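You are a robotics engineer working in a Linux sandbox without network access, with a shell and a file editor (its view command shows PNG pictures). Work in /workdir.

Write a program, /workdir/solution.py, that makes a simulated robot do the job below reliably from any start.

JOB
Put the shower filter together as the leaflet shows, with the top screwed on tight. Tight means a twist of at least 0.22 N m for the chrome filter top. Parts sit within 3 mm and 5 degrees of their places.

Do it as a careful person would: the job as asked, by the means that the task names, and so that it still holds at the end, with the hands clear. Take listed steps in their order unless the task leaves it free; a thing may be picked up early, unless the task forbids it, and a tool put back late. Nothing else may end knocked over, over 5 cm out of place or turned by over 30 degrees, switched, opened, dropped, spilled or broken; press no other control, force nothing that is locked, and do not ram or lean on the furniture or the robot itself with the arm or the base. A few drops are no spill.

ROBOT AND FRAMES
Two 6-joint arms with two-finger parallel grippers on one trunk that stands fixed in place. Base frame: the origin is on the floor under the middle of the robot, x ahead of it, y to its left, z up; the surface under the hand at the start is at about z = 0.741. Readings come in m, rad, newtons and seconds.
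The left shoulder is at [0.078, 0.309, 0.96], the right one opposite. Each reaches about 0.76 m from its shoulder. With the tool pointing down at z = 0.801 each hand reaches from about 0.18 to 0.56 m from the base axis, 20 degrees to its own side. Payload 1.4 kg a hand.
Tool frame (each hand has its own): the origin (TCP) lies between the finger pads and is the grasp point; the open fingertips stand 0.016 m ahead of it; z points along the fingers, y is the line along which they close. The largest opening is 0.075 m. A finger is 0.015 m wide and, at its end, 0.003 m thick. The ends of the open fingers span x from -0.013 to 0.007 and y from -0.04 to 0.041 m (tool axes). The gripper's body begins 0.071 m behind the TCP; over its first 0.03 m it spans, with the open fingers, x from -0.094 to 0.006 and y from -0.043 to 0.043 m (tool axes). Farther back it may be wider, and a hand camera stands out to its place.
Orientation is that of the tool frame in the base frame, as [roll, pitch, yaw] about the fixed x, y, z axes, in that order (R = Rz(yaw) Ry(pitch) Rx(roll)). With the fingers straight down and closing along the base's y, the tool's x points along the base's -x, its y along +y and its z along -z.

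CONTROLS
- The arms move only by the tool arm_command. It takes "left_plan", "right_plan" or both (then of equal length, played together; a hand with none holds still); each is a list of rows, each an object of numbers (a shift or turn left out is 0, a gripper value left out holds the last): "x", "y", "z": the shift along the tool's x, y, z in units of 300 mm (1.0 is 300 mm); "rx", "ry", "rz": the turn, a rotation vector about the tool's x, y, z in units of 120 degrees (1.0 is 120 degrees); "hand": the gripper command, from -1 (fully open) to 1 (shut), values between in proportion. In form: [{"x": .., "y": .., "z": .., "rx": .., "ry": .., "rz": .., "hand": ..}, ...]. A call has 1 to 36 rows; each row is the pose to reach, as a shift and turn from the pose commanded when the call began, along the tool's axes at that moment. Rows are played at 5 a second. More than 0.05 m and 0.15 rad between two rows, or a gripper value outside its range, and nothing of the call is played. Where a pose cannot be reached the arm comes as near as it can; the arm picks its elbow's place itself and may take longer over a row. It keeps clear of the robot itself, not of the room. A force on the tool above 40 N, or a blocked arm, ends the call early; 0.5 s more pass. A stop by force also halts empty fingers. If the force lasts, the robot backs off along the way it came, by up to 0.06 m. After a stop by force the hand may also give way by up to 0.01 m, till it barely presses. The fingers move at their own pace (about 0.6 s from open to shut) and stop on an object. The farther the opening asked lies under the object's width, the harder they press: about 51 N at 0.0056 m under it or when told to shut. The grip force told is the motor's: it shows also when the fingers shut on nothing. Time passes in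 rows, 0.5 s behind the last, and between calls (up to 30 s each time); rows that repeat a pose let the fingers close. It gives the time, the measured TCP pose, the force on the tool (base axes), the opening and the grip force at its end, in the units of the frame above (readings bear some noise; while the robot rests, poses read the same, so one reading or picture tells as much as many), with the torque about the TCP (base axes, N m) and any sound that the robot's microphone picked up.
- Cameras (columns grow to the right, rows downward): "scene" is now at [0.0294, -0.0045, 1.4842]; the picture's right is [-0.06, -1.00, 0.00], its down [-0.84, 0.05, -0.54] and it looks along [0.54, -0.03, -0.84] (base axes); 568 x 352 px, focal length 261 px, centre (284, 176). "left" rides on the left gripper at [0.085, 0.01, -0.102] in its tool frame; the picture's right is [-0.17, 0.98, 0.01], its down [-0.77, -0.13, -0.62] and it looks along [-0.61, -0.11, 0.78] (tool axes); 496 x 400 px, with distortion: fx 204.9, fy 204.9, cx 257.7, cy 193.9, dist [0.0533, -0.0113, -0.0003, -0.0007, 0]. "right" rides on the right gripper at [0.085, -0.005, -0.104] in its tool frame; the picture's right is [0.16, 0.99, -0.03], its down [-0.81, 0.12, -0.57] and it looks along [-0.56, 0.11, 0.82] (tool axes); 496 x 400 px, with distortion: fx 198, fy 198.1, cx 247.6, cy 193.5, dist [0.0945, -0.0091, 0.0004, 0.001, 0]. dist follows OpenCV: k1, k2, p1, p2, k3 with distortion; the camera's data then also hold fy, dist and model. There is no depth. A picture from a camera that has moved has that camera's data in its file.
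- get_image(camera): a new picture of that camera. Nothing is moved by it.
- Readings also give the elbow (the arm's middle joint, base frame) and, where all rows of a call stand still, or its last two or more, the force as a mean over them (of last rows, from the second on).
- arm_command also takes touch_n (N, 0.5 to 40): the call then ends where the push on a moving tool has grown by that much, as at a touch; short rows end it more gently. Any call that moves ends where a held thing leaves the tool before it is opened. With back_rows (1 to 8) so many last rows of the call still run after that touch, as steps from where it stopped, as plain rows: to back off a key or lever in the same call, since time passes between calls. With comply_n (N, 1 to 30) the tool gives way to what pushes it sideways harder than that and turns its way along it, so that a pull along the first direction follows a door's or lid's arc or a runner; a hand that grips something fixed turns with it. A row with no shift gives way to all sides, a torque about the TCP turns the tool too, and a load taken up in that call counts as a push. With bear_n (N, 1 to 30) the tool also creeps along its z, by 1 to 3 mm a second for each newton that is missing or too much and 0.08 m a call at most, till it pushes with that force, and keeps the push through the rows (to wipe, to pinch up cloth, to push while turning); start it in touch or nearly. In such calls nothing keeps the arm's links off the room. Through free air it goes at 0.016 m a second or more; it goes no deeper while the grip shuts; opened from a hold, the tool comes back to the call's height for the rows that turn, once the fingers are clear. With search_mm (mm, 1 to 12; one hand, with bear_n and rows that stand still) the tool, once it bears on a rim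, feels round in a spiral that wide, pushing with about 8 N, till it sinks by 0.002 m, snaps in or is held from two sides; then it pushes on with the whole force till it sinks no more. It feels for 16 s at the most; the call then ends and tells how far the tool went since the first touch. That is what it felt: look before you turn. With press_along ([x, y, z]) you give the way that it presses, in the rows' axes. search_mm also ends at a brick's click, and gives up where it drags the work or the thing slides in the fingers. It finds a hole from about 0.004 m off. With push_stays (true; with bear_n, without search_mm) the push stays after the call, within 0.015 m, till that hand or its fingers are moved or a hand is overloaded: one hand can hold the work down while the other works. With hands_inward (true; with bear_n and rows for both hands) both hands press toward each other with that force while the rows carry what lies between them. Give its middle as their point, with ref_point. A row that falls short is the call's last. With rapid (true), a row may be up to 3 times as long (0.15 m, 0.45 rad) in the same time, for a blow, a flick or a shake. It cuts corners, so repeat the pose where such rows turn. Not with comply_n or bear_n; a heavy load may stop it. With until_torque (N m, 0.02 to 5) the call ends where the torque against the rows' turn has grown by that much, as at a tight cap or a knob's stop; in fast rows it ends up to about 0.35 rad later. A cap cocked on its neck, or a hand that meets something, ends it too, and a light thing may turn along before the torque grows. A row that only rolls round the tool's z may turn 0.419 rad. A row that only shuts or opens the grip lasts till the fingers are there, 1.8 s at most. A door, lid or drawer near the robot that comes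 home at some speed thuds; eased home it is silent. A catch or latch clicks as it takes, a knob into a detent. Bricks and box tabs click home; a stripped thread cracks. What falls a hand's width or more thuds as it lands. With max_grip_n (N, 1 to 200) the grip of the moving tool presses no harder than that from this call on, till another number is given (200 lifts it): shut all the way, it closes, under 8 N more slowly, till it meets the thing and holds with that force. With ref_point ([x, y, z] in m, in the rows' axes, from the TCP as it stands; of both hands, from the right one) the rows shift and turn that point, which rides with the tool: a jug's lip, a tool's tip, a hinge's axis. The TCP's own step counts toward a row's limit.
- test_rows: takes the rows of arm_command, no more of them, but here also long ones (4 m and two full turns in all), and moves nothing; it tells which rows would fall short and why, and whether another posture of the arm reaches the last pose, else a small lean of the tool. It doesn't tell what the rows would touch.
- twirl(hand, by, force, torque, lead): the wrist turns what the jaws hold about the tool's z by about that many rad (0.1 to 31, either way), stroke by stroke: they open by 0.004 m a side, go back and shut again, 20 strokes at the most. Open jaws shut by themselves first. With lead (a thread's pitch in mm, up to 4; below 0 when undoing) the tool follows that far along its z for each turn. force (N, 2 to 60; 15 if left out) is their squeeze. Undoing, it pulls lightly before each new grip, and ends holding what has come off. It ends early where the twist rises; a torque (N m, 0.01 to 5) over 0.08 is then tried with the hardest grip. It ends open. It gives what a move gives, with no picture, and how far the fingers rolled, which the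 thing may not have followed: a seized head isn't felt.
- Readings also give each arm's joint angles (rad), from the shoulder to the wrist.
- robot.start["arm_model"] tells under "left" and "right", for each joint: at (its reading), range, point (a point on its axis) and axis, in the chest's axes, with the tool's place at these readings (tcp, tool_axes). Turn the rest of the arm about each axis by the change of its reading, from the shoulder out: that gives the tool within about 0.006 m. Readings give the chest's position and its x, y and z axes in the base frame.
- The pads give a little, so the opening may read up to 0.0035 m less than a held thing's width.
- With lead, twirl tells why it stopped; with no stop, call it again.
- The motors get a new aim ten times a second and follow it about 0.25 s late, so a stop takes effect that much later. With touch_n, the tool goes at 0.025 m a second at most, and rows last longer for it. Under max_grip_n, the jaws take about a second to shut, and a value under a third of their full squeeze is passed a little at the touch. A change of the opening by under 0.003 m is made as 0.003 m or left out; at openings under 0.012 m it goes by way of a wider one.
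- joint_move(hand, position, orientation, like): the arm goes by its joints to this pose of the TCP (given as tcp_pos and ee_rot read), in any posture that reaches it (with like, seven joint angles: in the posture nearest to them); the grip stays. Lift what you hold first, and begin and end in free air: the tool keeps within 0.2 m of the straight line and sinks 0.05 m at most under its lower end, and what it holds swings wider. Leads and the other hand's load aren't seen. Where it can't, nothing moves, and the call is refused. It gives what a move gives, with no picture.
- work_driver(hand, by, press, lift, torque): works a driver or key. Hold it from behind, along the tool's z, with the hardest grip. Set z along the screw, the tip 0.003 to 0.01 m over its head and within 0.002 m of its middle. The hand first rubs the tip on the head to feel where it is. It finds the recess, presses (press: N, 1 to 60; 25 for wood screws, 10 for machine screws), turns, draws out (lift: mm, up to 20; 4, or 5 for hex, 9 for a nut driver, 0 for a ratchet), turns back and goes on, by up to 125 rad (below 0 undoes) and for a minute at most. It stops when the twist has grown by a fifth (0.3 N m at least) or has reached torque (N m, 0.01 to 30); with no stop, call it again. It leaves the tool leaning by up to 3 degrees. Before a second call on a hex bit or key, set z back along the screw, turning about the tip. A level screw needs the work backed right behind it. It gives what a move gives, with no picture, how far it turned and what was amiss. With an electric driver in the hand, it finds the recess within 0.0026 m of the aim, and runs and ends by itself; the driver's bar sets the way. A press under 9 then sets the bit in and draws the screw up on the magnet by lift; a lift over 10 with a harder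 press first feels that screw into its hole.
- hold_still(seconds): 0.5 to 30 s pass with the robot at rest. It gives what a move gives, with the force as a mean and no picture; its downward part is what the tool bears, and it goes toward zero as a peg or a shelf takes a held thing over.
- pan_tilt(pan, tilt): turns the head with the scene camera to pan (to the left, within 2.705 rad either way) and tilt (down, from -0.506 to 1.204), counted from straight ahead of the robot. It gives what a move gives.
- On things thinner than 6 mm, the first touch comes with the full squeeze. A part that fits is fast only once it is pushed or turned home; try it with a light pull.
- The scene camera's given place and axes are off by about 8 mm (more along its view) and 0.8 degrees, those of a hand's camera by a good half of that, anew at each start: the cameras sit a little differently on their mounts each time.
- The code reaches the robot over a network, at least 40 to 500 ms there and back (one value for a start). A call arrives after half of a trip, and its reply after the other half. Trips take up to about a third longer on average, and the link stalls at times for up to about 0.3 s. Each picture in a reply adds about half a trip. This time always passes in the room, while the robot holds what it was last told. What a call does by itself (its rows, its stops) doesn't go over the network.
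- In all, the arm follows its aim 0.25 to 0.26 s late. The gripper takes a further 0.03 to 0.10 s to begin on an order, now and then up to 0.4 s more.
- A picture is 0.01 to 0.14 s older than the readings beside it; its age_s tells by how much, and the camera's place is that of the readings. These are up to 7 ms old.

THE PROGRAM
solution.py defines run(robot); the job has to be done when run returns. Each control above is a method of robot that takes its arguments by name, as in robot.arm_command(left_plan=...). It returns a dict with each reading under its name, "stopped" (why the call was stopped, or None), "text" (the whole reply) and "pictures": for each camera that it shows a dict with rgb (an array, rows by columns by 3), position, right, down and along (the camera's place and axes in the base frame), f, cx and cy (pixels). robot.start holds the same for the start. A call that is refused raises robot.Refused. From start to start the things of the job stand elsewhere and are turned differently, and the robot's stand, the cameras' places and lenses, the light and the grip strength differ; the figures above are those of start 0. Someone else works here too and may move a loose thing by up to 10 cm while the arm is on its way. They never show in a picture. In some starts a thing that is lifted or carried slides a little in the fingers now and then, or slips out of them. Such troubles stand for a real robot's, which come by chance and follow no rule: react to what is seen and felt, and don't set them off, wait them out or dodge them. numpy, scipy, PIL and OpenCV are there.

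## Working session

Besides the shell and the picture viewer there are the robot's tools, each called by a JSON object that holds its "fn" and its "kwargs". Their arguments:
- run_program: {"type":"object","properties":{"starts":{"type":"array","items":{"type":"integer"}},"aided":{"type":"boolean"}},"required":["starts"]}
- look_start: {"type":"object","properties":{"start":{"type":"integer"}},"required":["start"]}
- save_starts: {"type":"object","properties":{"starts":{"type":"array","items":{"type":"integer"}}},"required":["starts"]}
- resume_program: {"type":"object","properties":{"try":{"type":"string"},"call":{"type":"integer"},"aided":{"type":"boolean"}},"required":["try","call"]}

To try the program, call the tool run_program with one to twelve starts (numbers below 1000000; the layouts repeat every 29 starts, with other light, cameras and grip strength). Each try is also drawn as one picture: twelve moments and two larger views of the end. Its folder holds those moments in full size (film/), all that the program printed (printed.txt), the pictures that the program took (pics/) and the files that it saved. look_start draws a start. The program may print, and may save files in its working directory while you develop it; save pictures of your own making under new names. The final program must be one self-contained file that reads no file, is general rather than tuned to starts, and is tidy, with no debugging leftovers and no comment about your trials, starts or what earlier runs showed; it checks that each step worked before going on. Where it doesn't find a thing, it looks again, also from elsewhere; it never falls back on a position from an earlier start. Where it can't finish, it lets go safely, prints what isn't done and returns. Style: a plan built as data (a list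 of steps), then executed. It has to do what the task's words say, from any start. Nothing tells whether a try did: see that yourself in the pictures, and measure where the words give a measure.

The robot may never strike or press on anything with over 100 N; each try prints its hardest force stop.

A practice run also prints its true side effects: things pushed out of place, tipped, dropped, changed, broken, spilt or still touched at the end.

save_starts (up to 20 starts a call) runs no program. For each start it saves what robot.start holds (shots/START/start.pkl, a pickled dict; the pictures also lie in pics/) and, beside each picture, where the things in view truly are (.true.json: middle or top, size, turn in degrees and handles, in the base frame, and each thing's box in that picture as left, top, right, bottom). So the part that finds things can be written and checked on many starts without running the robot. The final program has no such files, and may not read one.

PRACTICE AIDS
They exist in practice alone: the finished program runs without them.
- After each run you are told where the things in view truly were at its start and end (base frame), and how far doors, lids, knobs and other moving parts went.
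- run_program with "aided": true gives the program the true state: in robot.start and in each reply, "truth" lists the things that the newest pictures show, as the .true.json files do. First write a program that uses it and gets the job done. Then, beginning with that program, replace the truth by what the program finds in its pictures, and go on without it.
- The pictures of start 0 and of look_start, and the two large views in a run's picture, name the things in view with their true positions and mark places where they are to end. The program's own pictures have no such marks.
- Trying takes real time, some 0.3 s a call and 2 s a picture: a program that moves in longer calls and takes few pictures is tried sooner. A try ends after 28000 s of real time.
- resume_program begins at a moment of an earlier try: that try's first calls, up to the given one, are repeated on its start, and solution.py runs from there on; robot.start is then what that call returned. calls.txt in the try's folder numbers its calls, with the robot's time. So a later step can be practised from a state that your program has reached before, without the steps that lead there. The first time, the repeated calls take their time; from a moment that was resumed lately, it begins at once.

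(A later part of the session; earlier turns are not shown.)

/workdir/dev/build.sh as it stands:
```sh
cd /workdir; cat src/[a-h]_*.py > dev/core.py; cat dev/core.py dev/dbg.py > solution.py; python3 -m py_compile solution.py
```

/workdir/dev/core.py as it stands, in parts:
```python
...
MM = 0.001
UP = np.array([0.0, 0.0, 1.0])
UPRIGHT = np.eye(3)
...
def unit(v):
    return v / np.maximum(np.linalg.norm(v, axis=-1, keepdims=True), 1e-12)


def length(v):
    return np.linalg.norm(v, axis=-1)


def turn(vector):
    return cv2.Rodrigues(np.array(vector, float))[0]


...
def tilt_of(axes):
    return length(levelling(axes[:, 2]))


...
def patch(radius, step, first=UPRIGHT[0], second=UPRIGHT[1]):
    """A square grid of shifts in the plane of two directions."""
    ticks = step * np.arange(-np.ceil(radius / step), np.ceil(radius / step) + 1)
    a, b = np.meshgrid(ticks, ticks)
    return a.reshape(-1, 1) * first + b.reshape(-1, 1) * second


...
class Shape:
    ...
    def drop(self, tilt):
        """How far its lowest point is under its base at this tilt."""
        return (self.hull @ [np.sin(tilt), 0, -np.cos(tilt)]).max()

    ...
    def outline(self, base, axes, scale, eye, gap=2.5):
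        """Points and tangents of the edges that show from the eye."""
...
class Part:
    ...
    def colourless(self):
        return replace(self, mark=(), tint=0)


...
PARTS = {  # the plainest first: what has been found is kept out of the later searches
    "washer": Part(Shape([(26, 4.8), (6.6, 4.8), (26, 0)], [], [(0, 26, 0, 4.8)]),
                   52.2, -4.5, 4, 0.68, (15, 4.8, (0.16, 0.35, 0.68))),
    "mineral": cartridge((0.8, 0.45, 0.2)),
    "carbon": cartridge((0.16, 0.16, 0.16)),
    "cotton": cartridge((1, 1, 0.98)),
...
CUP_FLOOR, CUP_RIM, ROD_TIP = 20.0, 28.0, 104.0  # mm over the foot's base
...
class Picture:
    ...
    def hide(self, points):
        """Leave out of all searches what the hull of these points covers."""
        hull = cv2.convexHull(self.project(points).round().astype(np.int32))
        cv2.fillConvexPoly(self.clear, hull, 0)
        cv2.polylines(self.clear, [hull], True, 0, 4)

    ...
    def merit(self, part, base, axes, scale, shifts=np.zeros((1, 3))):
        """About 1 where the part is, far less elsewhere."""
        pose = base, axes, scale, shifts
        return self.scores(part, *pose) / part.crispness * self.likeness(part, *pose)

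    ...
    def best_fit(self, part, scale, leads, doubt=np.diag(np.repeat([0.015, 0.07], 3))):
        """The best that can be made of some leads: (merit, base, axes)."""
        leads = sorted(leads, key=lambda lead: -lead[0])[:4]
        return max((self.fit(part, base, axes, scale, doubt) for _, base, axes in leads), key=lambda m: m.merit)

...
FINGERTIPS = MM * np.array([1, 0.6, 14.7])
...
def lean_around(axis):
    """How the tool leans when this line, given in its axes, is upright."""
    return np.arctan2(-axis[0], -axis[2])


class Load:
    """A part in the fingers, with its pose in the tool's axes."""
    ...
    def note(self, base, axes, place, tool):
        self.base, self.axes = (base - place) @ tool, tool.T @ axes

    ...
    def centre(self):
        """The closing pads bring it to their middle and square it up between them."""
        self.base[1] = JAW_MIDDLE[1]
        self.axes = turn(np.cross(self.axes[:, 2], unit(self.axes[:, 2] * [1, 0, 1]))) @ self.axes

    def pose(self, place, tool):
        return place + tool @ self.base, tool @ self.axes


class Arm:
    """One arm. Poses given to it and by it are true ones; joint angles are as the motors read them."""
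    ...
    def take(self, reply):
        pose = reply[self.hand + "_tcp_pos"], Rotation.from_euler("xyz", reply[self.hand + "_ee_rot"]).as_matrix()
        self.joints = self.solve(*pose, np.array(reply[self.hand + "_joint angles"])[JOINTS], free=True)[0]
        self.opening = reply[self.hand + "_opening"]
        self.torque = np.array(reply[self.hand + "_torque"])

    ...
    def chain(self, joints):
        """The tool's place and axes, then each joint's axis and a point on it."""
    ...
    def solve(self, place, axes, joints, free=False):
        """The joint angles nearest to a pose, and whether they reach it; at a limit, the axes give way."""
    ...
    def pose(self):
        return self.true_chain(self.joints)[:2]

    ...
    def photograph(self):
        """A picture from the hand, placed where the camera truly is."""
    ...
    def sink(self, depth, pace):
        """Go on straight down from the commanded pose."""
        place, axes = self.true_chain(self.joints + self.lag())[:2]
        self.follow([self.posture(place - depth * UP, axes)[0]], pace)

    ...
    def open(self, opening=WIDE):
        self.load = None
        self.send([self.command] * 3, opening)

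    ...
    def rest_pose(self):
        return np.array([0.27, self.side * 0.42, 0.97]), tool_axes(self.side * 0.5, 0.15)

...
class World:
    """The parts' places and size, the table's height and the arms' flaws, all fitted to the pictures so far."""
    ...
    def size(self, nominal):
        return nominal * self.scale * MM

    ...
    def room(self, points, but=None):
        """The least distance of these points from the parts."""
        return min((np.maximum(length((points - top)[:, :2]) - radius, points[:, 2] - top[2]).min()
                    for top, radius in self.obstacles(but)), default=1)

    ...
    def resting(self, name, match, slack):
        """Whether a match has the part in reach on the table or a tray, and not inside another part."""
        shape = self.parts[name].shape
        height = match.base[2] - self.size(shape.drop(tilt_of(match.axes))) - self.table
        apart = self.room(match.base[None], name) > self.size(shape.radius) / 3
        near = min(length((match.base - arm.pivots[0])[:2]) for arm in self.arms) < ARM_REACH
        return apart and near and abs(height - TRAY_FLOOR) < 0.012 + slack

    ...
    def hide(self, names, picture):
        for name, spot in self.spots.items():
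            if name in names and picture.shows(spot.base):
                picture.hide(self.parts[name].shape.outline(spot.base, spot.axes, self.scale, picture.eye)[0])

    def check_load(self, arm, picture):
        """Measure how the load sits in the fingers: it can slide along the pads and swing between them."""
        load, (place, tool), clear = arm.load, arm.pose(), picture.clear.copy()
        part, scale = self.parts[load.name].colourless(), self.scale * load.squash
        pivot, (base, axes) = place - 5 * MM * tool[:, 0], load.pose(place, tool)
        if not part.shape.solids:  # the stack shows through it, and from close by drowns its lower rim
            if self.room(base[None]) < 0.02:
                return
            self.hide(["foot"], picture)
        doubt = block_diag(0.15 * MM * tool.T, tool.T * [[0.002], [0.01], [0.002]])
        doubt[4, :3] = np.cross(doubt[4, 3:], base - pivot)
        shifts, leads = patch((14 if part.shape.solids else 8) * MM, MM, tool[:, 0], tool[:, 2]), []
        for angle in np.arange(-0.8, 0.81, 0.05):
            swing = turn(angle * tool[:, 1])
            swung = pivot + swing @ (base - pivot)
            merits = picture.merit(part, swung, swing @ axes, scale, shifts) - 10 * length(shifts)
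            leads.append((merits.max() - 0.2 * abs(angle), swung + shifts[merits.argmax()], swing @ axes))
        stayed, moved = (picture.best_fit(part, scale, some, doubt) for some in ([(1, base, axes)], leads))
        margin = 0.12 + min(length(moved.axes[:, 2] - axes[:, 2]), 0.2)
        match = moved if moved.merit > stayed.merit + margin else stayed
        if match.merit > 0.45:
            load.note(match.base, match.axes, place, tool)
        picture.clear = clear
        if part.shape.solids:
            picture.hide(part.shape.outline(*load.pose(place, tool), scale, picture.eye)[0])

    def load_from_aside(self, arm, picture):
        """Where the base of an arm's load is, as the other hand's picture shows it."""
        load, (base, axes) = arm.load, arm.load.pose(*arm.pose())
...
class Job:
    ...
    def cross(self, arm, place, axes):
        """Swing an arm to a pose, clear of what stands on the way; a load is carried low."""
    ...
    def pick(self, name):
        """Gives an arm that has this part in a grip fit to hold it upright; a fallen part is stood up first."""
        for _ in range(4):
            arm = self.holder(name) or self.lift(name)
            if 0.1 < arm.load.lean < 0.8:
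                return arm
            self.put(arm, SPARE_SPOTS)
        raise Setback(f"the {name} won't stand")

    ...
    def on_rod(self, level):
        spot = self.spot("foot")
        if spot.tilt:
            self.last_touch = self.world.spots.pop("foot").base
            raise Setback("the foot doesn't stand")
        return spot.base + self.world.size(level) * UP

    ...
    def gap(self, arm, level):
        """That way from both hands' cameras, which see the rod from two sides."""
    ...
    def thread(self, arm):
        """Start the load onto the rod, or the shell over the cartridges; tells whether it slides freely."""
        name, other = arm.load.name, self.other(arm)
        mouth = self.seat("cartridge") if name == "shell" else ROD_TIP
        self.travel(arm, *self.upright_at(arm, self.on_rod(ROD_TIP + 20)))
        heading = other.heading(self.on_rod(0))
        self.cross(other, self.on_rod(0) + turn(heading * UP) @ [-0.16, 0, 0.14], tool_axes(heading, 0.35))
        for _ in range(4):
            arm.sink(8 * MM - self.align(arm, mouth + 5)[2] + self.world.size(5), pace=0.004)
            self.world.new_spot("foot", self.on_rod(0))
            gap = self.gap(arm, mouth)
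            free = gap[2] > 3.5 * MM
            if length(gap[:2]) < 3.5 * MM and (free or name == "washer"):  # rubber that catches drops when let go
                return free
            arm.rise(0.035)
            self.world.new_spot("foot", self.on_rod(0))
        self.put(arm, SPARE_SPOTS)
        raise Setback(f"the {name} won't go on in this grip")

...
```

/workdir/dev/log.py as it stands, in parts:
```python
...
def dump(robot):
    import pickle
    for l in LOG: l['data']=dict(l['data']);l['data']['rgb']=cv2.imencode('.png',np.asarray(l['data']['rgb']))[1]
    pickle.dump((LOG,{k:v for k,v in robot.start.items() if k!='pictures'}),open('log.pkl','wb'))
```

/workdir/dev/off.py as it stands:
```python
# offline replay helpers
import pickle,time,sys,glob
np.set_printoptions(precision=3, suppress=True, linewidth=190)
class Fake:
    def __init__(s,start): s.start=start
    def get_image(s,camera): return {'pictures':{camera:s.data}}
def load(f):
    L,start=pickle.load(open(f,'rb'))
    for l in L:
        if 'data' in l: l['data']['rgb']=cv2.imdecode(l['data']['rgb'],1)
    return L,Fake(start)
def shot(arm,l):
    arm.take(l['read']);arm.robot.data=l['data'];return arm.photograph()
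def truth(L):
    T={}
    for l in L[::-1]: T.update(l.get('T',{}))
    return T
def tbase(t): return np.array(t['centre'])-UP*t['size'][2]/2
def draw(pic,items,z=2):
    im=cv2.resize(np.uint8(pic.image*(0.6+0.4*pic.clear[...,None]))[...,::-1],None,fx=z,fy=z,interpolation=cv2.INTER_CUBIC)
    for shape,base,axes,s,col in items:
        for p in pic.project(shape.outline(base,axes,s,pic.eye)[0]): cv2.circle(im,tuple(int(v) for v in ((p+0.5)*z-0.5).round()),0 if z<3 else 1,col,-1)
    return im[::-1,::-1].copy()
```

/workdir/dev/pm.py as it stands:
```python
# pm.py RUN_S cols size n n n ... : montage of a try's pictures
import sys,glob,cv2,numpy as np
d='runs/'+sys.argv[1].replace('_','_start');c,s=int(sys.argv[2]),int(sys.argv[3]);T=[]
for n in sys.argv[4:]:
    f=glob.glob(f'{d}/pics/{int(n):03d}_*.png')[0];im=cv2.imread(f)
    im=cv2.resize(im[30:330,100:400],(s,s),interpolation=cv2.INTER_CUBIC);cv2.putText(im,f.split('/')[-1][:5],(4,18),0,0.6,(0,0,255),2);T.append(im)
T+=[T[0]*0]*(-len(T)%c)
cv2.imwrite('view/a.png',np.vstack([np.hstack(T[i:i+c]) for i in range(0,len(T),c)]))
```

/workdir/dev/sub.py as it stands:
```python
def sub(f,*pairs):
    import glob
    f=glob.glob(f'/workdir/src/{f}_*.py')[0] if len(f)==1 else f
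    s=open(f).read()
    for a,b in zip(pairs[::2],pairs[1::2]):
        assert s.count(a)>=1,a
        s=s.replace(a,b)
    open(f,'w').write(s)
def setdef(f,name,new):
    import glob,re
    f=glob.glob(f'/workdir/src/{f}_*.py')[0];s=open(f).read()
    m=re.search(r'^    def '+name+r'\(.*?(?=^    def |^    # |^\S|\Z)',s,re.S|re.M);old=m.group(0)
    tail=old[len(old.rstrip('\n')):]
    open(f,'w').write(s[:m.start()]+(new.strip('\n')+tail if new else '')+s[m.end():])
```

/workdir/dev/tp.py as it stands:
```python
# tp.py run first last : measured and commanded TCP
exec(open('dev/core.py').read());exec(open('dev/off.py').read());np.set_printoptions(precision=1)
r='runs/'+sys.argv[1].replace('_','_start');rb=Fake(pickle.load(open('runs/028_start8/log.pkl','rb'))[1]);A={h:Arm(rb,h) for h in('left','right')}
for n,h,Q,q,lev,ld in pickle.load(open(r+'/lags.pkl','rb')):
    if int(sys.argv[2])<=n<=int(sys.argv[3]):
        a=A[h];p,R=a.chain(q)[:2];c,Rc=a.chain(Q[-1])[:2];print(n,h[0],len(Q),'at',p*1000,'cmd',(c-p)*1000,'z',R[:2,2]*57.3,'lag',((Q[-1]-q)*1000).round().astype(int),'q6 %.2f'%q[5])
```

```bash
cd /workdir && export OMP_NUM_THREADS=1; sh dev/build.sh; cat > dev/t41.py <<'EOF'
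exec(open('dev/core.py').read());exec(open('dev/off.py').read());import json
rb=Fake(pickle.load(open('shots/1041/start.pkl','rb')));a=Arm(rb,'right');w=World((a,));w.scale=1.027
def pic(n,op):
    f=glob.glob(f'runs/053_start1041/pics/{n:03d}_right.png')[0];d=json.load(open(f[:-3]+'json'));d['rgb']=cv2.imread(f)[...,::-1].copy();rb.data=d;a.opening=op;a.photograph();return a.photograph()
a.joints=a.solve(*a.rest_pose(),a.joints)[0]
a.photograph.__func__;d=rb.start['pictures']['right'];a.take(rb.start);rb.data=d;a.photograph()
p=pic(284,0.0535);place,tool=a.pose();part=PARTS['shell'];T=[]
base=place+tool@FINGERTIPS-0.02*UP;a.load=Load('shell',0,base,UPRIGHT,place,tool);a.load.centre();w.room=lambda *x:1
_b=Picture.best_fit
def bf(s,*x):
    m=_b(s,*x);F.append(m);return m
Picture.best_fit=bf
for n in (284,284,287,290,293):
    p=pic(n,0.0535);F=[];w.check_load(a,p);print(n,[round(m.merit,2) for m in F],a.load.base*1000,round(a.load.lean*57.3))
    T.append(draw(p,[(part.shape,*a.load.pose(*a.pose()),w.scale,(0,0,255))],3)[::-1,::-1][300:840,540:930])
cv2.imwrite('view/a.png',np.hstack(T[1:]))
EOF
python3 dev/t41.py
```

```text
284 [np.float64(0.65), np.float64(0.76)] [ 8.017  0.553 33.154] 20
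284 [np.float64(0.75), np.float64(0.75)] [ 8.347  0.477 32.789] 21
287 [np.float64(0.42), np.float64(0.69)] [15.348  0.445 39.979] 24
290 [np.float64(0.25), np.float64(0.89)] [17.186  0.336 46.066] 24
293 [np.float64(0.31), np.float64(0.84)] [22.508  0.386 43.407] 32
```

View /workdir/view/a.png

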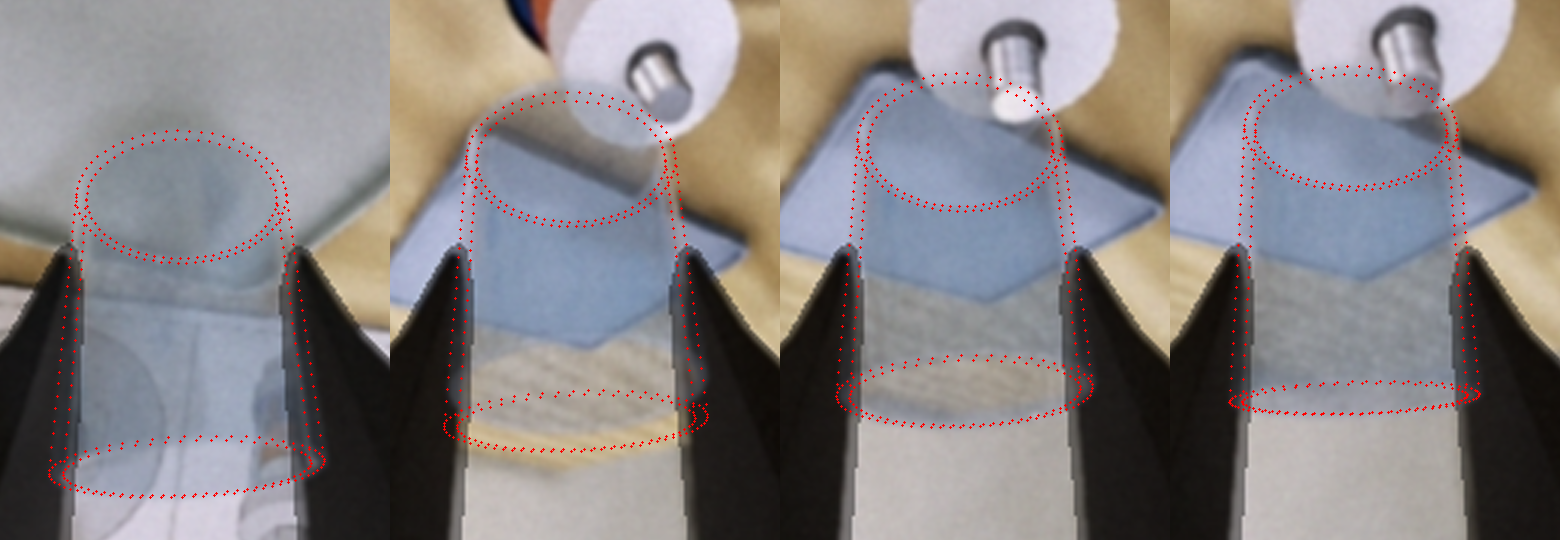

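```bash
cd /workdir && export OMP_NUM_THREADS=1; head -3 dev/tslide.py | cut -c1-200; timeout 500 python3 dev/tslide.py 043 044 045 046 047 2>&1 | cut -c1-170 | tail -32
```

```text
# slides of crisp loads between looks, in world axes (along the heading, up) and tool axes
exec(open('dev/core.py').read());exec(open('dev/off.py').read());np.set_printoptions(precision=1)
for d in sorted(sum((glob.glob('runs/'+r+'*') for r in sys.argv[1:]),[])):
047_start12 66 68 washer tool [ 2.1 -3.7] along axis 2.8 across 3.2 swing 1 m80 t1/0
047_start12 247 250 stack tool [56.8 96.7] along axis -112.1 across 2.3 swing -1 m143 t1/0
047_start12 250 253 stack tool [-10.6 -19.6] along axis 22.4 across -0.1 swing 1 m135 t1/0
047_start12 253 256 stack tool [-4.   0.6] along axis 1.4 across -3.8 swing 0 m140 t0/0
047_start12 256 259 stack tool [ 1.2 -1.4] along axis 0.6 across 1.7 swing 0 m142 t0/0
047_start12 265 268 stack tool [ -6.  -12.5] along axis 13.8 across 0.9 swing 0 m136 t1/0
047_start13 63 65 washer tool [ 1.8 -3. ] along axis 2.2 across 2.7 swing 1 m84 t2/0
047_start13 258 261 stack tool [-1.4 -3.5] along axis 3.7 across -0.1 swing 0 m121 t1/0
047_start13 276 279 stack tool [ -5.5 -13.5] along axis 14.6 across -0.4 swing 0 m112 t0/0
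047_start14 73 75 washer tool [ 1.8 -2.6] along axis 1.9 across 2.5 swing 0 m89 t2/0
047_start14 258 261 stack tool [ 59.6 102.8] along axis -118.8 across -0.6 swing -1 m139 t1/0
047_start14 261 264 stack tool [-14.3 -21.2] along axis 25.5 across -2.2 swing 2 m132 t1/0
047_start14 264 267 stack tool [-0.6 -0.4] along axis 0.6 across -0.3 swing -0 m143 t1/0
047_start14 267 270 stack tool [ -6.4 -12.4] along axis 13.9 across 0.8 swing 0 m125 t1/0
047_start14 299 302 top tool [-1.1  2.2] along axis -1.6 across -1.9 swing -1 m118 t2/3
047_start15 66 68 washer tool [ 1.4 -2.6] along axis 2.0 across 2.2 swing 0 m80 t1/0
047_start15 237 240 stack tool [ 41.1 106.4] along axis -114.0 across -0.1 swing -1 m142 t0/0
047_start15 240 243 stack tool [ -8.3 -19.4] along axis 21.1 across -1.0 swing 2 m140 t1/0
047_start15 243 246 stack tool [-2.1 -3. ] along axis 3.5 across -0.8 swing -0 m140 t1/0
047_start15 246 249 stack tool [-0.3 -0.8] along axis 0.8 across 0.0 swing -0 m143 t0/0
047_start15 252 255 stack tool [-0.9 -1.4] along axis 1.7 across -0.3 swing -0 m135 t0/0
047_start15 255 258 stack tool [3.4 0.7] along axis -1.9 across 2.8 swing -1 m133 t1/0
047_start15 258 261 stack tool [ -5.3 -11.4] along axis 12.6 across -0.9 swing 0 m131 t1/0
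047_start16 64 66 washer tool [ 2.6 -4.3] along axis 3.2 across 3.9 swing 1 m80 t1/0
047_start16 245 248 stack tool [-1.2 -3.4] along axis 3.5 across 0.1 swing 0 m129 t1/0
047_start16 251 254 stack tool [ 2.3 -0.7] along axis -0.2 across 2.3 swing -0 m134 t1/0
047_start16 254 257 stack tool [-0.4  2.1] along axis -1.8 across -1.2 swing -0 m134 t1/0
047_start16 257 260 stack tool [ -6.2 -14.6] along axis 15.8 across -0.6 swing 0 m123 t1/0
047_start16 537 564 stack tool [-0.1 -1.3] along axis 1.3 across 0.2 swing 4 m113 t5/6
047_start17 65 67 washer tool [ 1.7 -3.2] along axis 2.5 across 2.7 swing 1 m77 t1/0
047_start17 257 260 stack tool [-0.8 -0.2] along axis 0.5 across -0.7 swing 0 m136 t1/0
047_start17 260 263 stack tool [ -4.1 -13.3] along axis 13.9 across 0.9 swing 0 m120 t1/0
```

```bash
cd /workdir && export OMP_NUM_THREADS=1; cat > dev/mkshell.py <<'EOF'
# collect the pictures of a held shell, with its logged pose
exec(open('dev/core.py').read());exec(open('dev/off.py').read());out=[]
for d in sorted(sum((glob.glob('runs/'+r+'*') for r in ('043','044','045','046','047')),[])):
    L,rb=load(d+'/log.pkl');first={};c=[]
    for i,l in enumerate(L):
        first.setdefault(l['cam'],l)
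        if l.get('load',[0])[0]=='shell': c.append({k:l[k] for k in('n','cam','data','read','load','fits','T') if k in l})
    if c: out.append((d[5:],rb.start,{k:first[c[0]['cam']][k] for k in('data','read')},c[:6]))
pickle.dump(out,open('dev/shells.pkl','wb'));print(len(out))
EOF
python3 dev/mkshell.py
```

```text
8
```

```bash
cd /workdir && export OMP_NUM_THREADS=1; cat > dev/mkshell.py <<'EOF'
# collect the pictures of a held shell, with its logged pose
exec(open('dev/core.py').read());exec(open('dev/off.py').read());out=[]
for d in sorted(sum((glob.glob('runs/'+r+'*') for r in ('044','045','046','047')),[])):
    L,rb=load(d+'/log.pkl');first={};c=[];A={h:Arm(rb,h) for h in('left','right')}
    for l in L:
        if l['cam']=='scene': continue
        a=A[l['cam']];F=l.get('fits',[])
        if a.mount is None: shot(a,l);first[l['cam']]=l
        held=l.get('load',[0])[0]=='shell' or F and F[0]['name']=='shell' and l['read'][l['cam']+'_finger_force']>2 and l['read'][l['cam']+'_opening']<0.069 and length(F[0]['base']-F[0]['eye'])<0.18
        if held:
            if not c:
                p=shot(a,l);f=F[0];X=p.axes@f['cam'].T;ld=Load('shell',0,p.eye+X@(f['base']-f['eye']),X@f['axes'],*a.pose());ref=ld.base,ld.axes,f['scale']
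            c.append({k:l[k] for k in('n','cam','data','read','fits','T') if k in l})
    if c: out.append((d[5:],rb.start,{k:first[c[0]['cam']][k] for k in('data','read')},ref,c[:4]))
pickle.dump(out,open('dev/shells.pkl','wb'));print(len(out))
EOF
python3 dev/mkshell.py; cat > dev/tshells.py <<'EOF'
# check_load on logged shells with pretended slides
exec(open('dev/core.py').read());exec(open('dev/off.py').read());rng=np.random.default_rng(0);E=[];M=[]
_b=Picture.best_fit
def bf(s,*x):
    m=_b(s,*x);F.append(m);return m
Picture.best_fit=bf
for tag,start,first,(b,ax,s),C in pickle.load(open('dev/shells.pkl','rb')):
    a=Arm(Fake(start),C[0]['cam']);shot(a,first);w=World((a,));w.scale=s;w.room=lambda *x:1;e=[];m=[]
    for l in C[:3]:
        p=shot(a,l);S=[g for g in l['fits'] if g['name']=='stack']
        if S: h=cv2.convexHull(S[0]['px'].round().astype(np.int32));cv2.fillConvexPoly(p.clear,h,0);cv2.polylines(p.clear,[h],True,0,4)
        for slide in (0,5,11,17):
            k=slide>0;sw=turn([0,k*rng.uniform(-.06,.06),0]);a.load=Load('shell',0,b,ax,np.zeros(3),UPRIGHT);side=np.cross([0,1,0],ax[:,2])
            a.load.base=sw@b+slide*MM*ax[:,2]+k*rng.uniform(-3,3)*MM*side;a.load.axes=sw@ax;F=[];w.check_load(a,p)
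            d=(a.load.base-b)*1000;e.append((d@side,d@ax[:,2],np.degrees(a.load.lean-lean_around(ax[:,2]))));m.append([f.merit for f in F[:2]])
    E.append(e);M.append(m);e=np.array(e);bad=np.flatnonzero((abs(e[:,0])>4)|(abs(e[:,1])>6))
    if len(bad): print(tag,' '.join('p%ds%d:%.0f,%.0f,%.0fd(%d/%d)'%(i//4,i%4,*e[i],*np.multiply(m[i],100)) for i in bad)[:200])
E=np.array(E).reshape(-1,3,4,3);M=np.array(M).reshape(-1,3,4,2);np.set_printoptions(precision=2)
print('lateral p90',np.percentile(abs(E[...,0]),90,axis=0).ravel());print('stayed, no slide',np.percentile(M[:,:,0,0],[0,10,50],axis=0).T.ravel());print('stayed, slide',np.percentile(M[:,:,2:,0],[50,90,100]))
EOF
time python3 dev/tshells.py | tail -12
```

```text
26
046_start9 p0s0:6,-2,0d(93/118) p0s1:5,-2,0d(20/116) p0s3:0,17,3d(-7/40) p1s3:-3,17,2d(-4/41) p2s0:4,-2,0d(78/104) p2s3:1,17,-1d(0/35)
047_start10 p0s3:15,13,-19d(-3/46) p1s3:-9,12,9d(12/51) p2s3:-3,11,21d(10/46)
047_start11 p0s2:-4,2,0d(25/87) p0s3:-1,8,-8d(8/59) p1s3:-1,17,-2d(11/42) p2s3:-1,17,-1d(6/30)
047_start12 p0s3:-1,17,0d(27/53) p1s3:-1,17,-22d(1/53) p2s3:-3,17,3d(9/43)
047_start13 p0s3:-0,8,-8d(1/56) p1s3:-8,10,9d(20/64) p2s3:-7,9,10d(18/60)
047_start14 p0s3:8,14,7d(28/62) p1s3:1,17,0d(5/37) p2s1:6,-0,6d(16/66) p2s3:-0,17,-0d(-11/36)
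047_start15 p0s3:-3,10,-10d(1/52) p1s3:-9,8,11d(14/46) p2s3:-6,8,10d(16/51)
047_start16 p0s3:2,17,-3d(9/44) p1s3:-2,17,3d(6/40) p2s2:-4,1,1d(28/62) p2s3:-3,17,3d(3/38)
047_start17 p0s3:3,17,-3d(31/55) p1s3:-4,11,-5d(6/61) p2s3:-0,12,-5d(25/63)
lateral p90 [1.28 1.5  3.71 4.53 1.49 2.93 4.46 8.85 1.94 2.91 4.24 6.53]
stayed, no slide [0.53 0.69 0.94 0.26 0.49 0.79 0.25 0.46 0.73]
stayed, slide [0.13 0.27 0.38]
real	0m57.982s
user	0m57.338s
sys	0m0.102s
```

```bash
cd /workdir && export OMP_NUM_THREADS=1; python3 - <<'EOF'
exec(open('/workdir/dev/sub.py').read())
setdef('f','check_load','''
    def check_load(self, arm, picture):
        """Measure how the load sits in the fingers: it can slide along the pads, mostly down, and swing."""
        load, (place, tool), clear = arm.load, arm.pose(), picture.clear.copy()
        part, scale = self.parts[load.name].colourless(), self.scale * load.squash
        pivot, (base, axes) = place - 5 * MM * tool[:, 0], load.pose(place, tool)
        if not part.shape.solids:  # the stack shows through it, and from close by drowns its lower rim
            if self.room(base[None]) < 0.01:
                return
            self.hide(["foot"], picture)
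        doubt = block_diag(0.15 * MM * tool.T, tool.T * [[0.002], [0.01], [0.002]])
        doubt[4, :3] = np.cross(doubt[4, 3:], base - pivot)
        down = unit(np.cross(tool[:, 1], np.cross(tool[:, 1], UP)))
        shifts, leads = patch(16 * MM, MM, np.cross(down, tool[:, 1]), down) + 7 * MM * down, []
        for angle in 0.05 * (np.arange(-16, 17) if part.shape.solids else np.arange(-3, 4)):
            swing = turn(angle * tool[:, 1])
            swung = pivot + swing @ (base - pivot)
            merits = picture.merit(part, swung, swing @ axes, scale, shifts) - length(shifts * [15, 15, 5])
            leads.append((merits.max() - 0.2 * abs(angle), swung + shifts[merits.argmax()], swing @ axes))
        stayed, moved = (picture.best_fit(part, scale, some, doubt) for some in ([(1, base, axes)], leads))
        margin = 0.12 + min(length(moved.axes[:, 2] - axes[:, 2]), 0.2)
        match = moved if moved.merit > stayed.merit + margin else stayed
        if match.merit > 0.45:
            load.note(match.base, match.axes, place, tool)
        picture.clear = clear
        if part.shape.solids:
            picture.hide(part.shape.outline(*load.pose(place, tool), scale, picture.eye)[0])
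''')
EOF
sh dev/build.sh; time python3 dev/tshells.py | cut -c1-150 | tail -24; python3 dev/t41.py
```

```text
044_start19 p2s1:5,0,0d(14/78) p2s2:10,18,-6d(-1/82) p2s3:13,17,-7d(18/83)
046_start6 p2s2:5,-2,2d(26/74) p2s3:4,-2,2d(7/74)
046_start9 p0s0:7,-2,0d(93/118) p0s1:7,-2,0d(20/118) p0s2:7,-3,0d(-2/118) p0s3:7,-3,0d(-7/118) p1s1:4,-2,0d(33/107) p2s2:5,-2,0d(8/104)
047_start14 p2s1:5,-0,6d(16/67) p2s3:4,0,5d(-11/67)
lateral p90 [0.72 1.64 1.44 1.48 2.2  3.17 2.44 2.84 0.89 2.92 4.08 3.75]
stayed, no slide [0.53 0.69 0.94 0.26 0.49 0.79 0.25 0.46 0.73]
stayed, slide [0.13 0.27 0.38]
284 [np.float64(0.65), np.float64(0.75)] [ 8.017  0.553 33.154] 20
284 [np.float64(0.75), np.float64(0.76)] [ 8.347  0.477 32.789] 21
287 [np.float64(0.42), np.float64(0.94)] [14.058  0.157 46.669] 19
290 [np.float64(0.68), np.float64(0.89)] [17.203  0.203 46.338] 24
293 [np.float64(0.37), np.float64(0.83)] [22.632  0.318 43.216] 32
real	0m52.263s
user	0m46.788s
sys	0m7.706s
```

```bash
cd /workdir && ls runs/053_start1027/pics | grep png | tr '\n' ' ' | sed 's/.png//g; s/_right/r/g; s/_left/l/g; s/_scene/S/g' | cut -c70-620; python3 dev/pm.py 053_1043 2 330 138 142; cp view/a.png view/b.png; N=$(ls runs/053_start1027/pics | grep png | sed -n '26,29p;40,41p;56,57p' | cut -c1-3); python3 dev/pm.py 053_1027 4 330 $N; python3 -c "
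import cv2,numpy as np
a=cv2.imread('view/a.png');b=cv2.imread('view/b.png');cv2.imwrite('view/a.png',np.hstack([a,np.vstack([b[:,:330],b[:,330:]])]))"
```

```text
 035S 038l 040l 047l 053l 056l 066l 069S 072r 075r 082r 087r 089r 093r 094l 096r 097l 100r 101l 103r 104l 107r 108l 110r 111l 113r 114l 117r 118l 120r 121l 123r 124l 127r 128l 130r 131l 133r 134l 136r 138l 140r 141l 143r 144l 146r 147l 150r 151l 153r 154l 156r 157l 159r 160l 163r 164l 166r 167l 169r 170l 172r 173l 176r 177l 179r 180l 182r 183l 185r 186l 189r 190l 192r 193l 198r 206r 209r 211r 213r 216r 219r 223r 227r 230r 233r 234l 236r 237l 239r 240l 243r 244l 246r 247l 249r 250l 261r 263S 265l 268l 272l 278l 281l 282r 284l 285r 287l 288r 291l 
```

View /workdir/view/a.png

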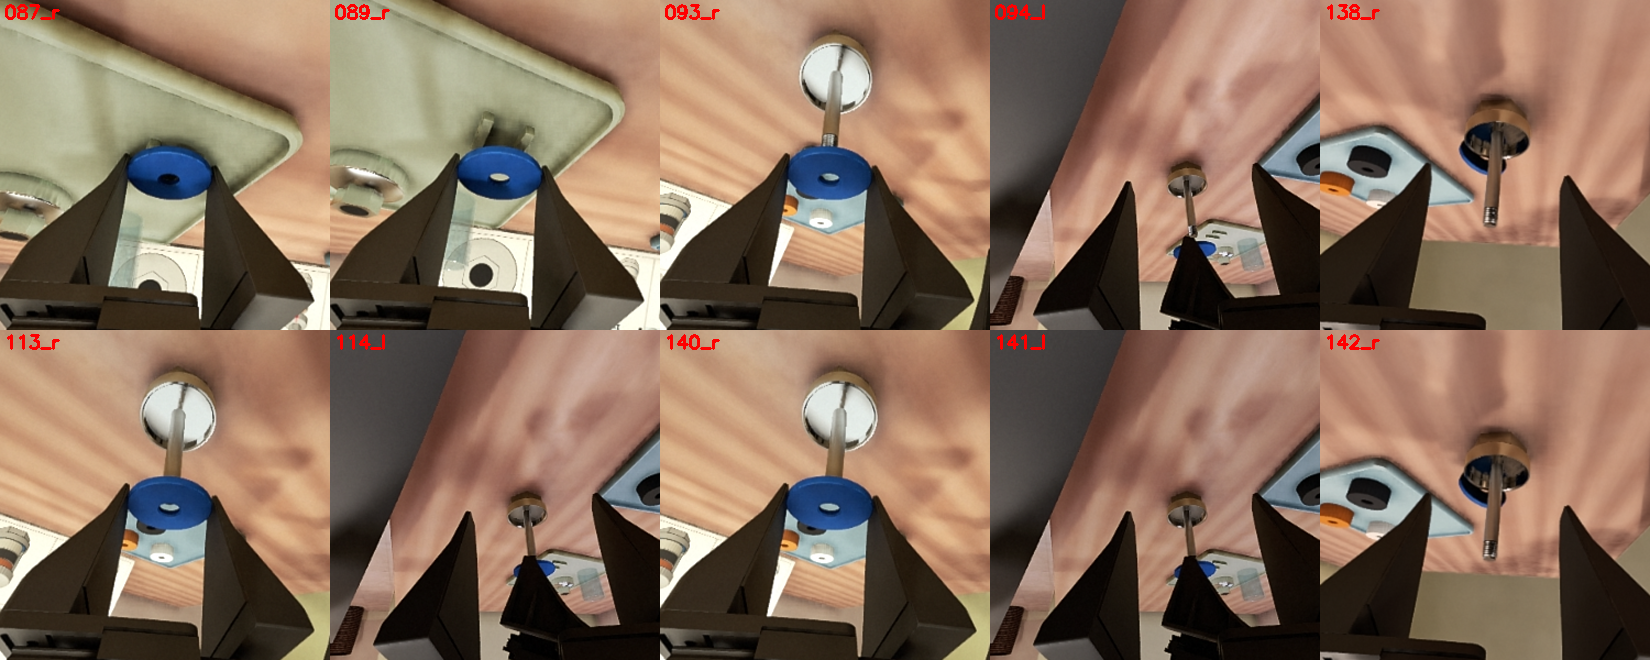

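```bash
cd /workdir && export OMP_NUM_THREADS=1; python3 - <<'EOF'
exec(open('/workdir/dev/sub.py').read())
sub('g','self.on_rod(ROD_TIP + 20)','self.on_rod(ROD_TIP + 28)',
'''        for _ in range(4):
            arm.sink(''','''        for attempt in range(4):
            arm.sink(''',
'''            free = gap[2] > 3.5 * MM
            if length(gap[:2]) < 3.5 * MM and (free or name == "washer"):  # rubber that catches drops when let go
                return free
''','''            if length(gap[:2]) < 3.5 * MM < gap[2]:
                return True
            if name == "washer" and attempt and length(gap[:2]) < 1.3 * MM:
                return False  # its squeezed hole catches, and rounds out when let go
''')
sub('f','''        shape = self.parts[name].shape
        height = match.base[2] - self.size(shape.drop(tilt_of(match.axes))) - self.table
        apart = self.room(match.base[None], name) > self.size(shape.radius) / 3
''','''        shape, tilt = self.parts[name].shape, tilt_of(match.axes)
        height = match.base[2] - self.size(shape.drop(tilt)) - self.table
        apart = self.room(match.base[None], name) > (-5 * MM if name == "washer" else self.size(shape.radius) / 3)
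''')
EOF
sh dev/build.sh; (python3 dev/tload.py washer 047; python3 dev/tload.py top 047; python3 dev/tload.py carbon 047) | cut -c1-150
```

```text
047_start10  0 1 1 2 2 1 1 1 1 2s
047_start11  2 3 -2 0 0 0 1 1s
047_start12  2 3 0 1 1 0 1 2 3 2 1 2s
047_start13  2 3 -1 1 0 0 0 2s
047_start14  2 3 -1 1 0 0 0 0 2s
047_start15  1 2 1 1 1 1 1 1 2s
047_start16  2 4 0 3 2 3 1 1 2s
047_start17  2 3 3 1 2 2 2 1s
047_start10  1 1 1 1 1 1 1 1 2s
047_start11  2 -1[324:3mm,1d] 0 0 0 -1 2s
047_start12  1 1 -1 -1 -1 -1 -1 -1 -1 -1 3s
047_start13  -1[306:4mm,-0d] -1 -1 -1 -1 -1 -1 2s
047_start14  -1 -1[302:3mm,1d] -1 0 0 2s
047_start15  1 0 -1 -1 -1 0 2s
047_start16  1[287:2mm,-0d] -1 0 -1 0 2s
047_start17  0 0 -1 -1 -1 -1 2s
047_start10  0 0 -1 -1 -1 1s
047_start11  1 -1 0 0 0 0 1s
047_start12  0 -1 -1 -1 -1 -1 -1 1s
047_start13  0 0 -1 -1 -1 1s
047_start14  1 1 0 0 0 0 0 1s
047_start15  1 -1 -1 -1 0 -1 -1 1s
047_start16  0 0 -1 -1 -1 -1 1s
047_start17  1 -1 -1 0 1 0 -1 1s
```

{"fn": "run_program", "kwargs": {"starts": [1027,1041,1043,1018], "aided": true}}

```text
start 1027: the program ran to its end; ended at 873 s after 526 calls; force stops 0; side effects: none; picture: runs/055_start1027/film.png
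truly, at the start (base frame, m): chrome filter foot middle [0.51, 0.035, 0.786], turned 110.0 degrees; blue sealing washer middle [0.527, -0.143, 0.751], turned -73.0 degrees; cotton cartridge middle [0.513, 0.218, 0.752], turned -150.0 degrees; carbon cartridge middle [0.459, 0.12, 0.752], turned -132.0 degrees; mineral cartridge middle [0.539, 0.146, 0.752], turned -174.0 degrees; clear filter shell middle [0.635, -0.147, 0.774], turned 174.0 degrees; chrome filter top middle [0.62, -0.219, 0.76], turned -2.0 degrees; blue cartridge tray middle [0.485, 0.181, 0.742], turned -75.0 degrees
truly, at the end (base frame, m): chrome filter foot middle [0.338, -0.002, 0.786], turned -68.0 degrees; cotton cartridge middle [0.338, -0.002, 0.77], turned 12.0 degrees; carbon cartridge middle [0.338, -0.001, 0.79], turned 43.0 degrees; mineral cartridge middle [0.338, -0.002, 0.811], turned -56.0 degrees; clear filter shell middle [0.338, -0.002, 0.792], turned 7.0 degrees; chrome filter top middle [0.338, -0.002, 0.837], turned -79.0 degrees; blue cartridge tray middle [0.485, 0.181, 0.742], turned -75.0 degrees; green filter tray middle [0.579, -0.189, 0.742], turned -84.0 degrees
put on the third cartridge: the mineral is no longer where it was
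The filter is together and its top is tight.

start 1041: the program ran to its end; ended at 1120 s after 568 calls; force stops 0; side effects: none; picture: runs/055_start1041/film.png
truly, at the start (base frame, m): chrome filter foot middle [0.471, -0.008, 0.793], turned -99.0 degrees; blue sealing washer middle [0.466, -0.15, 0.755], turned -104.0 degrees; carbon cartridge middle [0.554, 0.111, 0.756], turned 117.0 degrees; mineral cartridge middle [0.43, 0.146, 0.756], turned 56.0 degrees; cotton cartridge middle [0.519, 0.222, 0.756], turned 71.0 degrees; clear filter shell middle [0.554, -0.176, 0.78], turned -113.0 degrees; chrome filter top middle [0.475, -0.232, 0.765], turned -68.0 degrees; green filter tray middle [0.502, -0.203, 0.746], turned -102.0 degrees; blue cartridge tray middle [0.479, 0.157, 0.746], turned -73.0 degrees
truly, at the end (base frame, m): chrome filter foot middle [0.327, 0.008, 0.793], turned 168.0 degrees; carbon cartridge middle [0.327, 0.009, 0.776], turned -54.0 degrees; mineral cartridge middle [0.327, 0.009, 0.798], turned -76.0 degrees; cotton cartridge middle [0.327, 0.009, 0.82], turned -78.0 degrees; clear filter shell middle [0.327, 0.008, 0.799], turned 172.0 degrees; chrome filter top middle [0.327, 0.008, 0.848], turned -102.0 degrees; green filter tray middle [0.502, -0.203, 0.746], turned -102.0 degrees; blue cartridge tray middle [0.479, 0.157, 0.746], turned -73.0 degrees
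put on the first cartridge: the carbon is no longer where it was
The filter is together and its top is tight.

start 1043: the program ran to its end; ended at 990 s after 548 calls; force stops 0; side effects: none; picture: runs/055_start1043/film.png
truly, at the start (base frame, m): chrome filter foot middle [0.496, -0.134, 0.792], turned 134.0 degrees; blue sealing washer middle [0.419, -0.253, 0.757], turned -65.0 degrees; mineral cartridge middle [0.604, 0.048, 0.758], turned -3.0 degrees; cotton cartridge middle [0.586, 0.118, 0.758], turned 16.0 degrees; carbon cartridge middle [0.494, 0.012, 0.758], turned -39.0 degrees; clear filter shell middle [0.504, -0.254, 0.78], turned -90.0 degrees; chrome filter top middle [0.52, -0.346, 0.765], turned 130.0 degrees; green filter tray middle [0.466, -0.306, 0.748], turned -91.0 degrees
truly, at the end (base frame, m): chrome filter foot middle [0.324, 0.0, 0.792], turned 20.0 degrees; mineral cartridge middle [0.323, 0.0, 0.776], turned -170.0 degrees; cotton cartridge middle [0.323, -0.001, 0.797], turned -157.0 degrees; carbon cartridge middle [0.323, 0.0, 0.818], turned 163.0 degrees; clear filter shell middle [0.323, 0.0, 0.798], turned 145.0 degrees; chrome filter top middle [0.324, 0.0, 0.844], turned -58.0 degrees; green filter tray middle [0.466, -0.306, 0.748], turned -91.0 degrees
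put on the shell: the shell is no longer where it was
The filter is together and its top is tight.

start 1018: the program ran to its end; ended at 895 s after 526 calls; force stops 0; side effects: none; picture: runs/055_start1018/film.png
truly, at the start (base frame, m): chrome filter foot middle [0.461, 0.029, 0.799], turned 6.0 degrees; blue sealing washer middle [0.527, -0.159, 0.761], turned 86.0 degrees; carbon cartridge middle [0.544, 0.235, 0.763], turned -12.0 degrees; mineral cartridge middle [0.432, 0.272, 0.763], turned -157.0 degrees; cotton cartridge middle [0.522, 0.305, 0.763], turned -135.0 degrees; clear filter shell middle [0.541, -0.256, 0.786], turned -176.0 degrees; chrome filter top middle [0.631, -0.244, 0.771], turned 128.0 degrees; blue cartridge tray middle [0.494, 0.239, 0.752], turned -73.0 degrees; green filter tray middle [0.572, -0.197, 0.752], turned -78.0 degrees
truly, at the end (base frame, m): chrome filter foot middle [0.336, -0.005, 0.799], turned -121.0 degrees; carbon cartridge middle [0.335, -0.005, 0.782], turned -160.0 degrees; mineral cartridge middle [0.335, -0.005, 0.804], turned 40.0 degrees; cotton cartridge middle [0.335, -0.005, 0.826], turned 58.0 degrees; clear filter shell middle [0.335, -0.005, 0.805], turned 107.0 degrees; chrome filter top middle [0.336, -0.005, 0.853], turned -172.0 degrees; blue cartridge tray middle [0.494, 0.239, 0.752], turned -73.0 degrees; green filter tray middle [0.572, -0.197, 0.752], turned -78.0 degrees
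put on the top: the right fingers didn't get the hold they should
The filter is together and its top is tight.
```

```bash
cd /workdir; export OMP_NUM_THREADS=1; awk '/STEP stand the foot/{f=1} /STEP put on the first/{f=0} f' runs/055_start1027/trace.txt | grep -E "gap|thre|put|level|L\[" | cut -c1-170; N=$(awk '/STEP put in the washer/{f=1} f&&/gap/{print $1}' runs/055_start1027/trace.txt | head -1); python3 dev/tp.py 055_1027 $((N-4)) $((N+16)); awk '/STEP put on the top/{f=1} /align/{f=0} f' runs/055_start1018/trace.txt | cut -c1-130 | head -24
```

```text
42 look l foo109 foo109 s0.970 L[24.5 0.7 74.9] op10.7 t2.1/T2
42 put
44 look l foo112 foo114 s0.970 L[24.7 0.7 74.8] op10.7 t2.2/T2
52 STEP put in the washer clock 106 real 135
68 look r was92 was92 s0.969 L[3. 0.6 11.4] op49.9 q0.975 t1.3/T0
72 gap was76 was84 foo117 foo106 was45 see [-1. 0.1 122.5] L[2.9 0.6 11.4] op49.9 q0.975 t0.5/T3 est [-0.2 -0.1 125.1] true [-2. 0. 122.5] ft0
75 gap was73 was81 foo116 foo112 was41 see [-1.7 4.6 108.9] L[2.8 0.6 11.4] op49.9 q0.975 t0.4/T2 est [0.2 3.6 110.2] true [-3. 4. 108.5] ft0
78 gap was74 was82 foo114 foo115 was43 see [-0.1 0. 104.7] L[2.7 0.6 11.2] op49.9 q0.975 t0.2/T2 est [1.6 -0.8 106.2] true [-1. 0. 104.5] ft0
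81 gap was70 was85 foo101 foo116 was36 see [0. -0.9 92.3] L[2.8 0.6 11.] op50.5 q0.975 t1.3/T4 est [2. -0.7 93.2] true [0. -1. 92.5] ft0
81 threaded True
91 level washer 19.5 seat 20.0 was[0. 0. 20.] t0 y-44.0 foo[338. -4. 735.] t0 y92.0
69 r 18 at [330.    6.1 875.7] cmd [0.1 0.8 3.1] z [13.5 15.6] lag [  2 -12   6  -7   2  -4] q6 0.05
70 l 18 at [225.1 108.3 881.4] cmd [ 0.4 -1.3 -1.9] z [ 13.4 -17.6] lag [  3   4   6 -16   0  -6] q6 0.07
73 r 7 at [330.1   9.2 861.3] cmd [ 0.6 -3.3 -6.4] z [14.2 16. ] lag [ -7   8  14 -15  -4  -8] q6 0.06
76 r 8 at [331.9   4.5 857.2] cmd [ 0.  -2.2 -4.9] z [14.5 15.9] lag [-5  8  8 -9 -6 -9] q6 0.06
79 r 5 at [332.1   4.1 844.5] cmd [-0.2 -1.8 -4.5] z [14.4 16. ] lag [-3  8  6 -7 -4 -7] q6 0.05
82 r 4 at [332.3   4.1 832.6] cmd [-0.3 -2.1 -4.1] z [15.2 17.2] lag [ -3   5  10 -10   0  -3] q6 0.05
83 r 4 at [332.2   4.4 823.3] cmd [-0.5 -2.3 -5.3] z [15.3 17.2] lag [ -3   8  11 -13  -1  -4] q6 0.05
84 r 4 at [332.2   4.6 811.3] cmd [-0.6 -2.6 -5.5] z [15.3 17.3] lag [ -3   9  11 -13   0  -4] q6 0.05
85 r 4 at [332.    4.7 800. ] cmd [-0.4 -2.9 -5.6] z [15.3 17.3] lag [ -4   9  11 -14   0  -5] q6 0.05
86 r 4 at [332.1   5.1 788.1] cmd [-0.3 -3.6 -5.2] z [15.1 17.2] lag [ -5   5  17 -20   0  -6] q6 0.05
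87 r 2 at [331.8   5.6 788.4] cmd [ 0.3 -0.5 -0.3] z [15.1 17.2] lag [-1  0  1 -1  0  1] q6 0.05
88 r 3 at [331.7   5.6 788.4] cmd [ 0.4 -0.5 -0.3] z [15.1 17.2] lag [-2  0  1 -1  0  0] q6 0.05
294 STEP put on the top clock 496 real 684
296 lift top
298 look r top78 s1.003
299 reach [-0.8 1.7 -0.] [-0.6 1.5 -4.]
300 look r top85 s1.003
302 reach [-3. 0.1 -6.6] [-3.2 1.5 -9.6]
303 reach [-0.5 0. 0.4] [-3.6 1.5 -9.3]
304 look r top99 s1.003
307 shut 65.5 24.7
307 SETBACK the right fingers didn't get the hold they should
307 recover
309 lift top
311 look r top84 s1.004
312 reach [0.1 1.7 -0.9] [0.1 1.4 -4.7]
313 look r top87 s1.004
315 reach [-4.1 1.3 -6.] [-3.4 2.5 -9.9]
318 reach [-4.3 1.4 2.] [-13.7 5.6 -7.8]
319 look r top99 s1.005
322 shut 59.6 26.6
323 rise [-4.7 -0.6 13.2]
324 look r top115 top127 s1.005 L[8.7 0.7 22.] op59.6 t2.5/T2
```

```bash
cd /workdir && export OMP_NUM_THREADS=1; cat > /tmp/t.py <<'EOF'
exec(open('dev/core.py').read());exec(open('dev/off.py').read());import json;np.set_printoptions(precision=2)
rb=Fake(pickle.load(open('shots/1027/start.pkl','rb')));a=Arm(rb,'right');rb.data=rb.start['pictures']['right'];a.photograph()
for n in (93,96,100,103,107,110,113,117,120,123,127,233,236):
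    f=f'runs/053_start1027/pics/{n:03d}_right.png';d=json.load(open(f[:-3]+'json'));d['rgb']=cv2.imread(f)[...,::-1].copy();rb.data=d;a.photograph();p,R=a.chain(a.joints)[:2]
    print(n,(p*1000).round(1),round(np.arccos(-R[2,2]),2),a.joints)
EOF
python3 /tmp/t.py;  python3 dev/tp.py 055_1018 299 307; python3 dev/pm.py 055_1018 2 380 $(ls runs/055_start1018/pics | grep right.png | awk -F_ '$1>326 && $1<352{print $1}' | tail -4); ls runs/055_start1018/pics | grep -c png
```

```text
93 [322.3   5.7 870. ] 0.37 [0.85 0.4  1.8  0.58 1.56 0.06]
96 [322.7   6.8 858.8] 0.39 [0.85 0.4  1.83 0.51 1.57 0.06]
100 [325.4   6.6 857.8] 0.39 [0.85 0.41 1.83 0.51 1.57 0.06]
103 [328.    2.6 858.3] 0.39 [0.84 0.4  1.84 0.51 1.57 0.05]
107 [324.9   3.5 856. ] 0.39 [0.85 0.41 1.85 0.5  1.57 0.05]
110 [325.4   5.1 856.4] 0.39 [0.85 0.41 1.84 0.5  1.57 0.05]
113 [325.4   4.1 856.1] 0.39 [0.85 0.41 1.84 0.51 1.57 0.05]
117 [325.3   3.7 843.7] 0.39 [0.85 0.43 1.86 0.46 1.57 0.05]
120 [324.9   4.2 880.1] 0.39 [0.85 0.37 1.79 0.59 1.56 0.05]
123 [324.3   5.9 857.1] 0.38 [0.85 0.42 1.82 0.52 1.56 0.05]
127 [324.    4.7 855. ] 0.38 [0.85 0.42 1.83 0.52 1.56 0.05]
233 [321.2   0.3 880.4] 0.37 [0.84 0.37 1.79 0.61 1.55 0.04]
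236 [317.1   0.8 865.3] 0.37 [0.85 0.38 1.84 0.55 1.57 0.06]
299 r 7 at [ 623.6 -245.2  817. ] cmd [-0.7  1.7 -4. ] z [28.7  2.5] lag [ 5 10 -5  2  7  3] q6 -0.03
301 r 3 at [ 623.6 -245.2  817. ] cmd [-0.7  1.7 -4. ] z [28.7  2.5] lag [ 5 10 -5  2  7  3] q6 -0.03
302 r 6 at [ 626.3 -243.4  787.8] cmd [ -3.7   1.6 -10.7] z [28.9  2.4] lag [  5  12  17 -18   5   4] q6 -0.02
303 r 3 at [ 623.7 -243.   774.7] cmd [-3.7  1.6 -9.3] z [29.   2.5] lag [  5  12  12 -11   6   6] q6 -0.02
305 r 5 at [ 623.8 -245.1  772.8] cmd [-3.8  3.7 -7.4] z [29.2  2. ] lag [ 6 13  0  4 -2  8] q6 -0.03
306 r 2 at [ 623.8 -245.1  772.8] cmd [-3.8  3.7 -7.4] z [29.2  2. ] lag [ 6 13  0  4 -2  8] q6 -0.03
307 r 2 at [ 623.7 -245.2  772.7] cmd [-3.7  3.8 -7.3] z [29.1  2.2] lag [ 6 12  3  0  0 13] q6 -0.03
167
```

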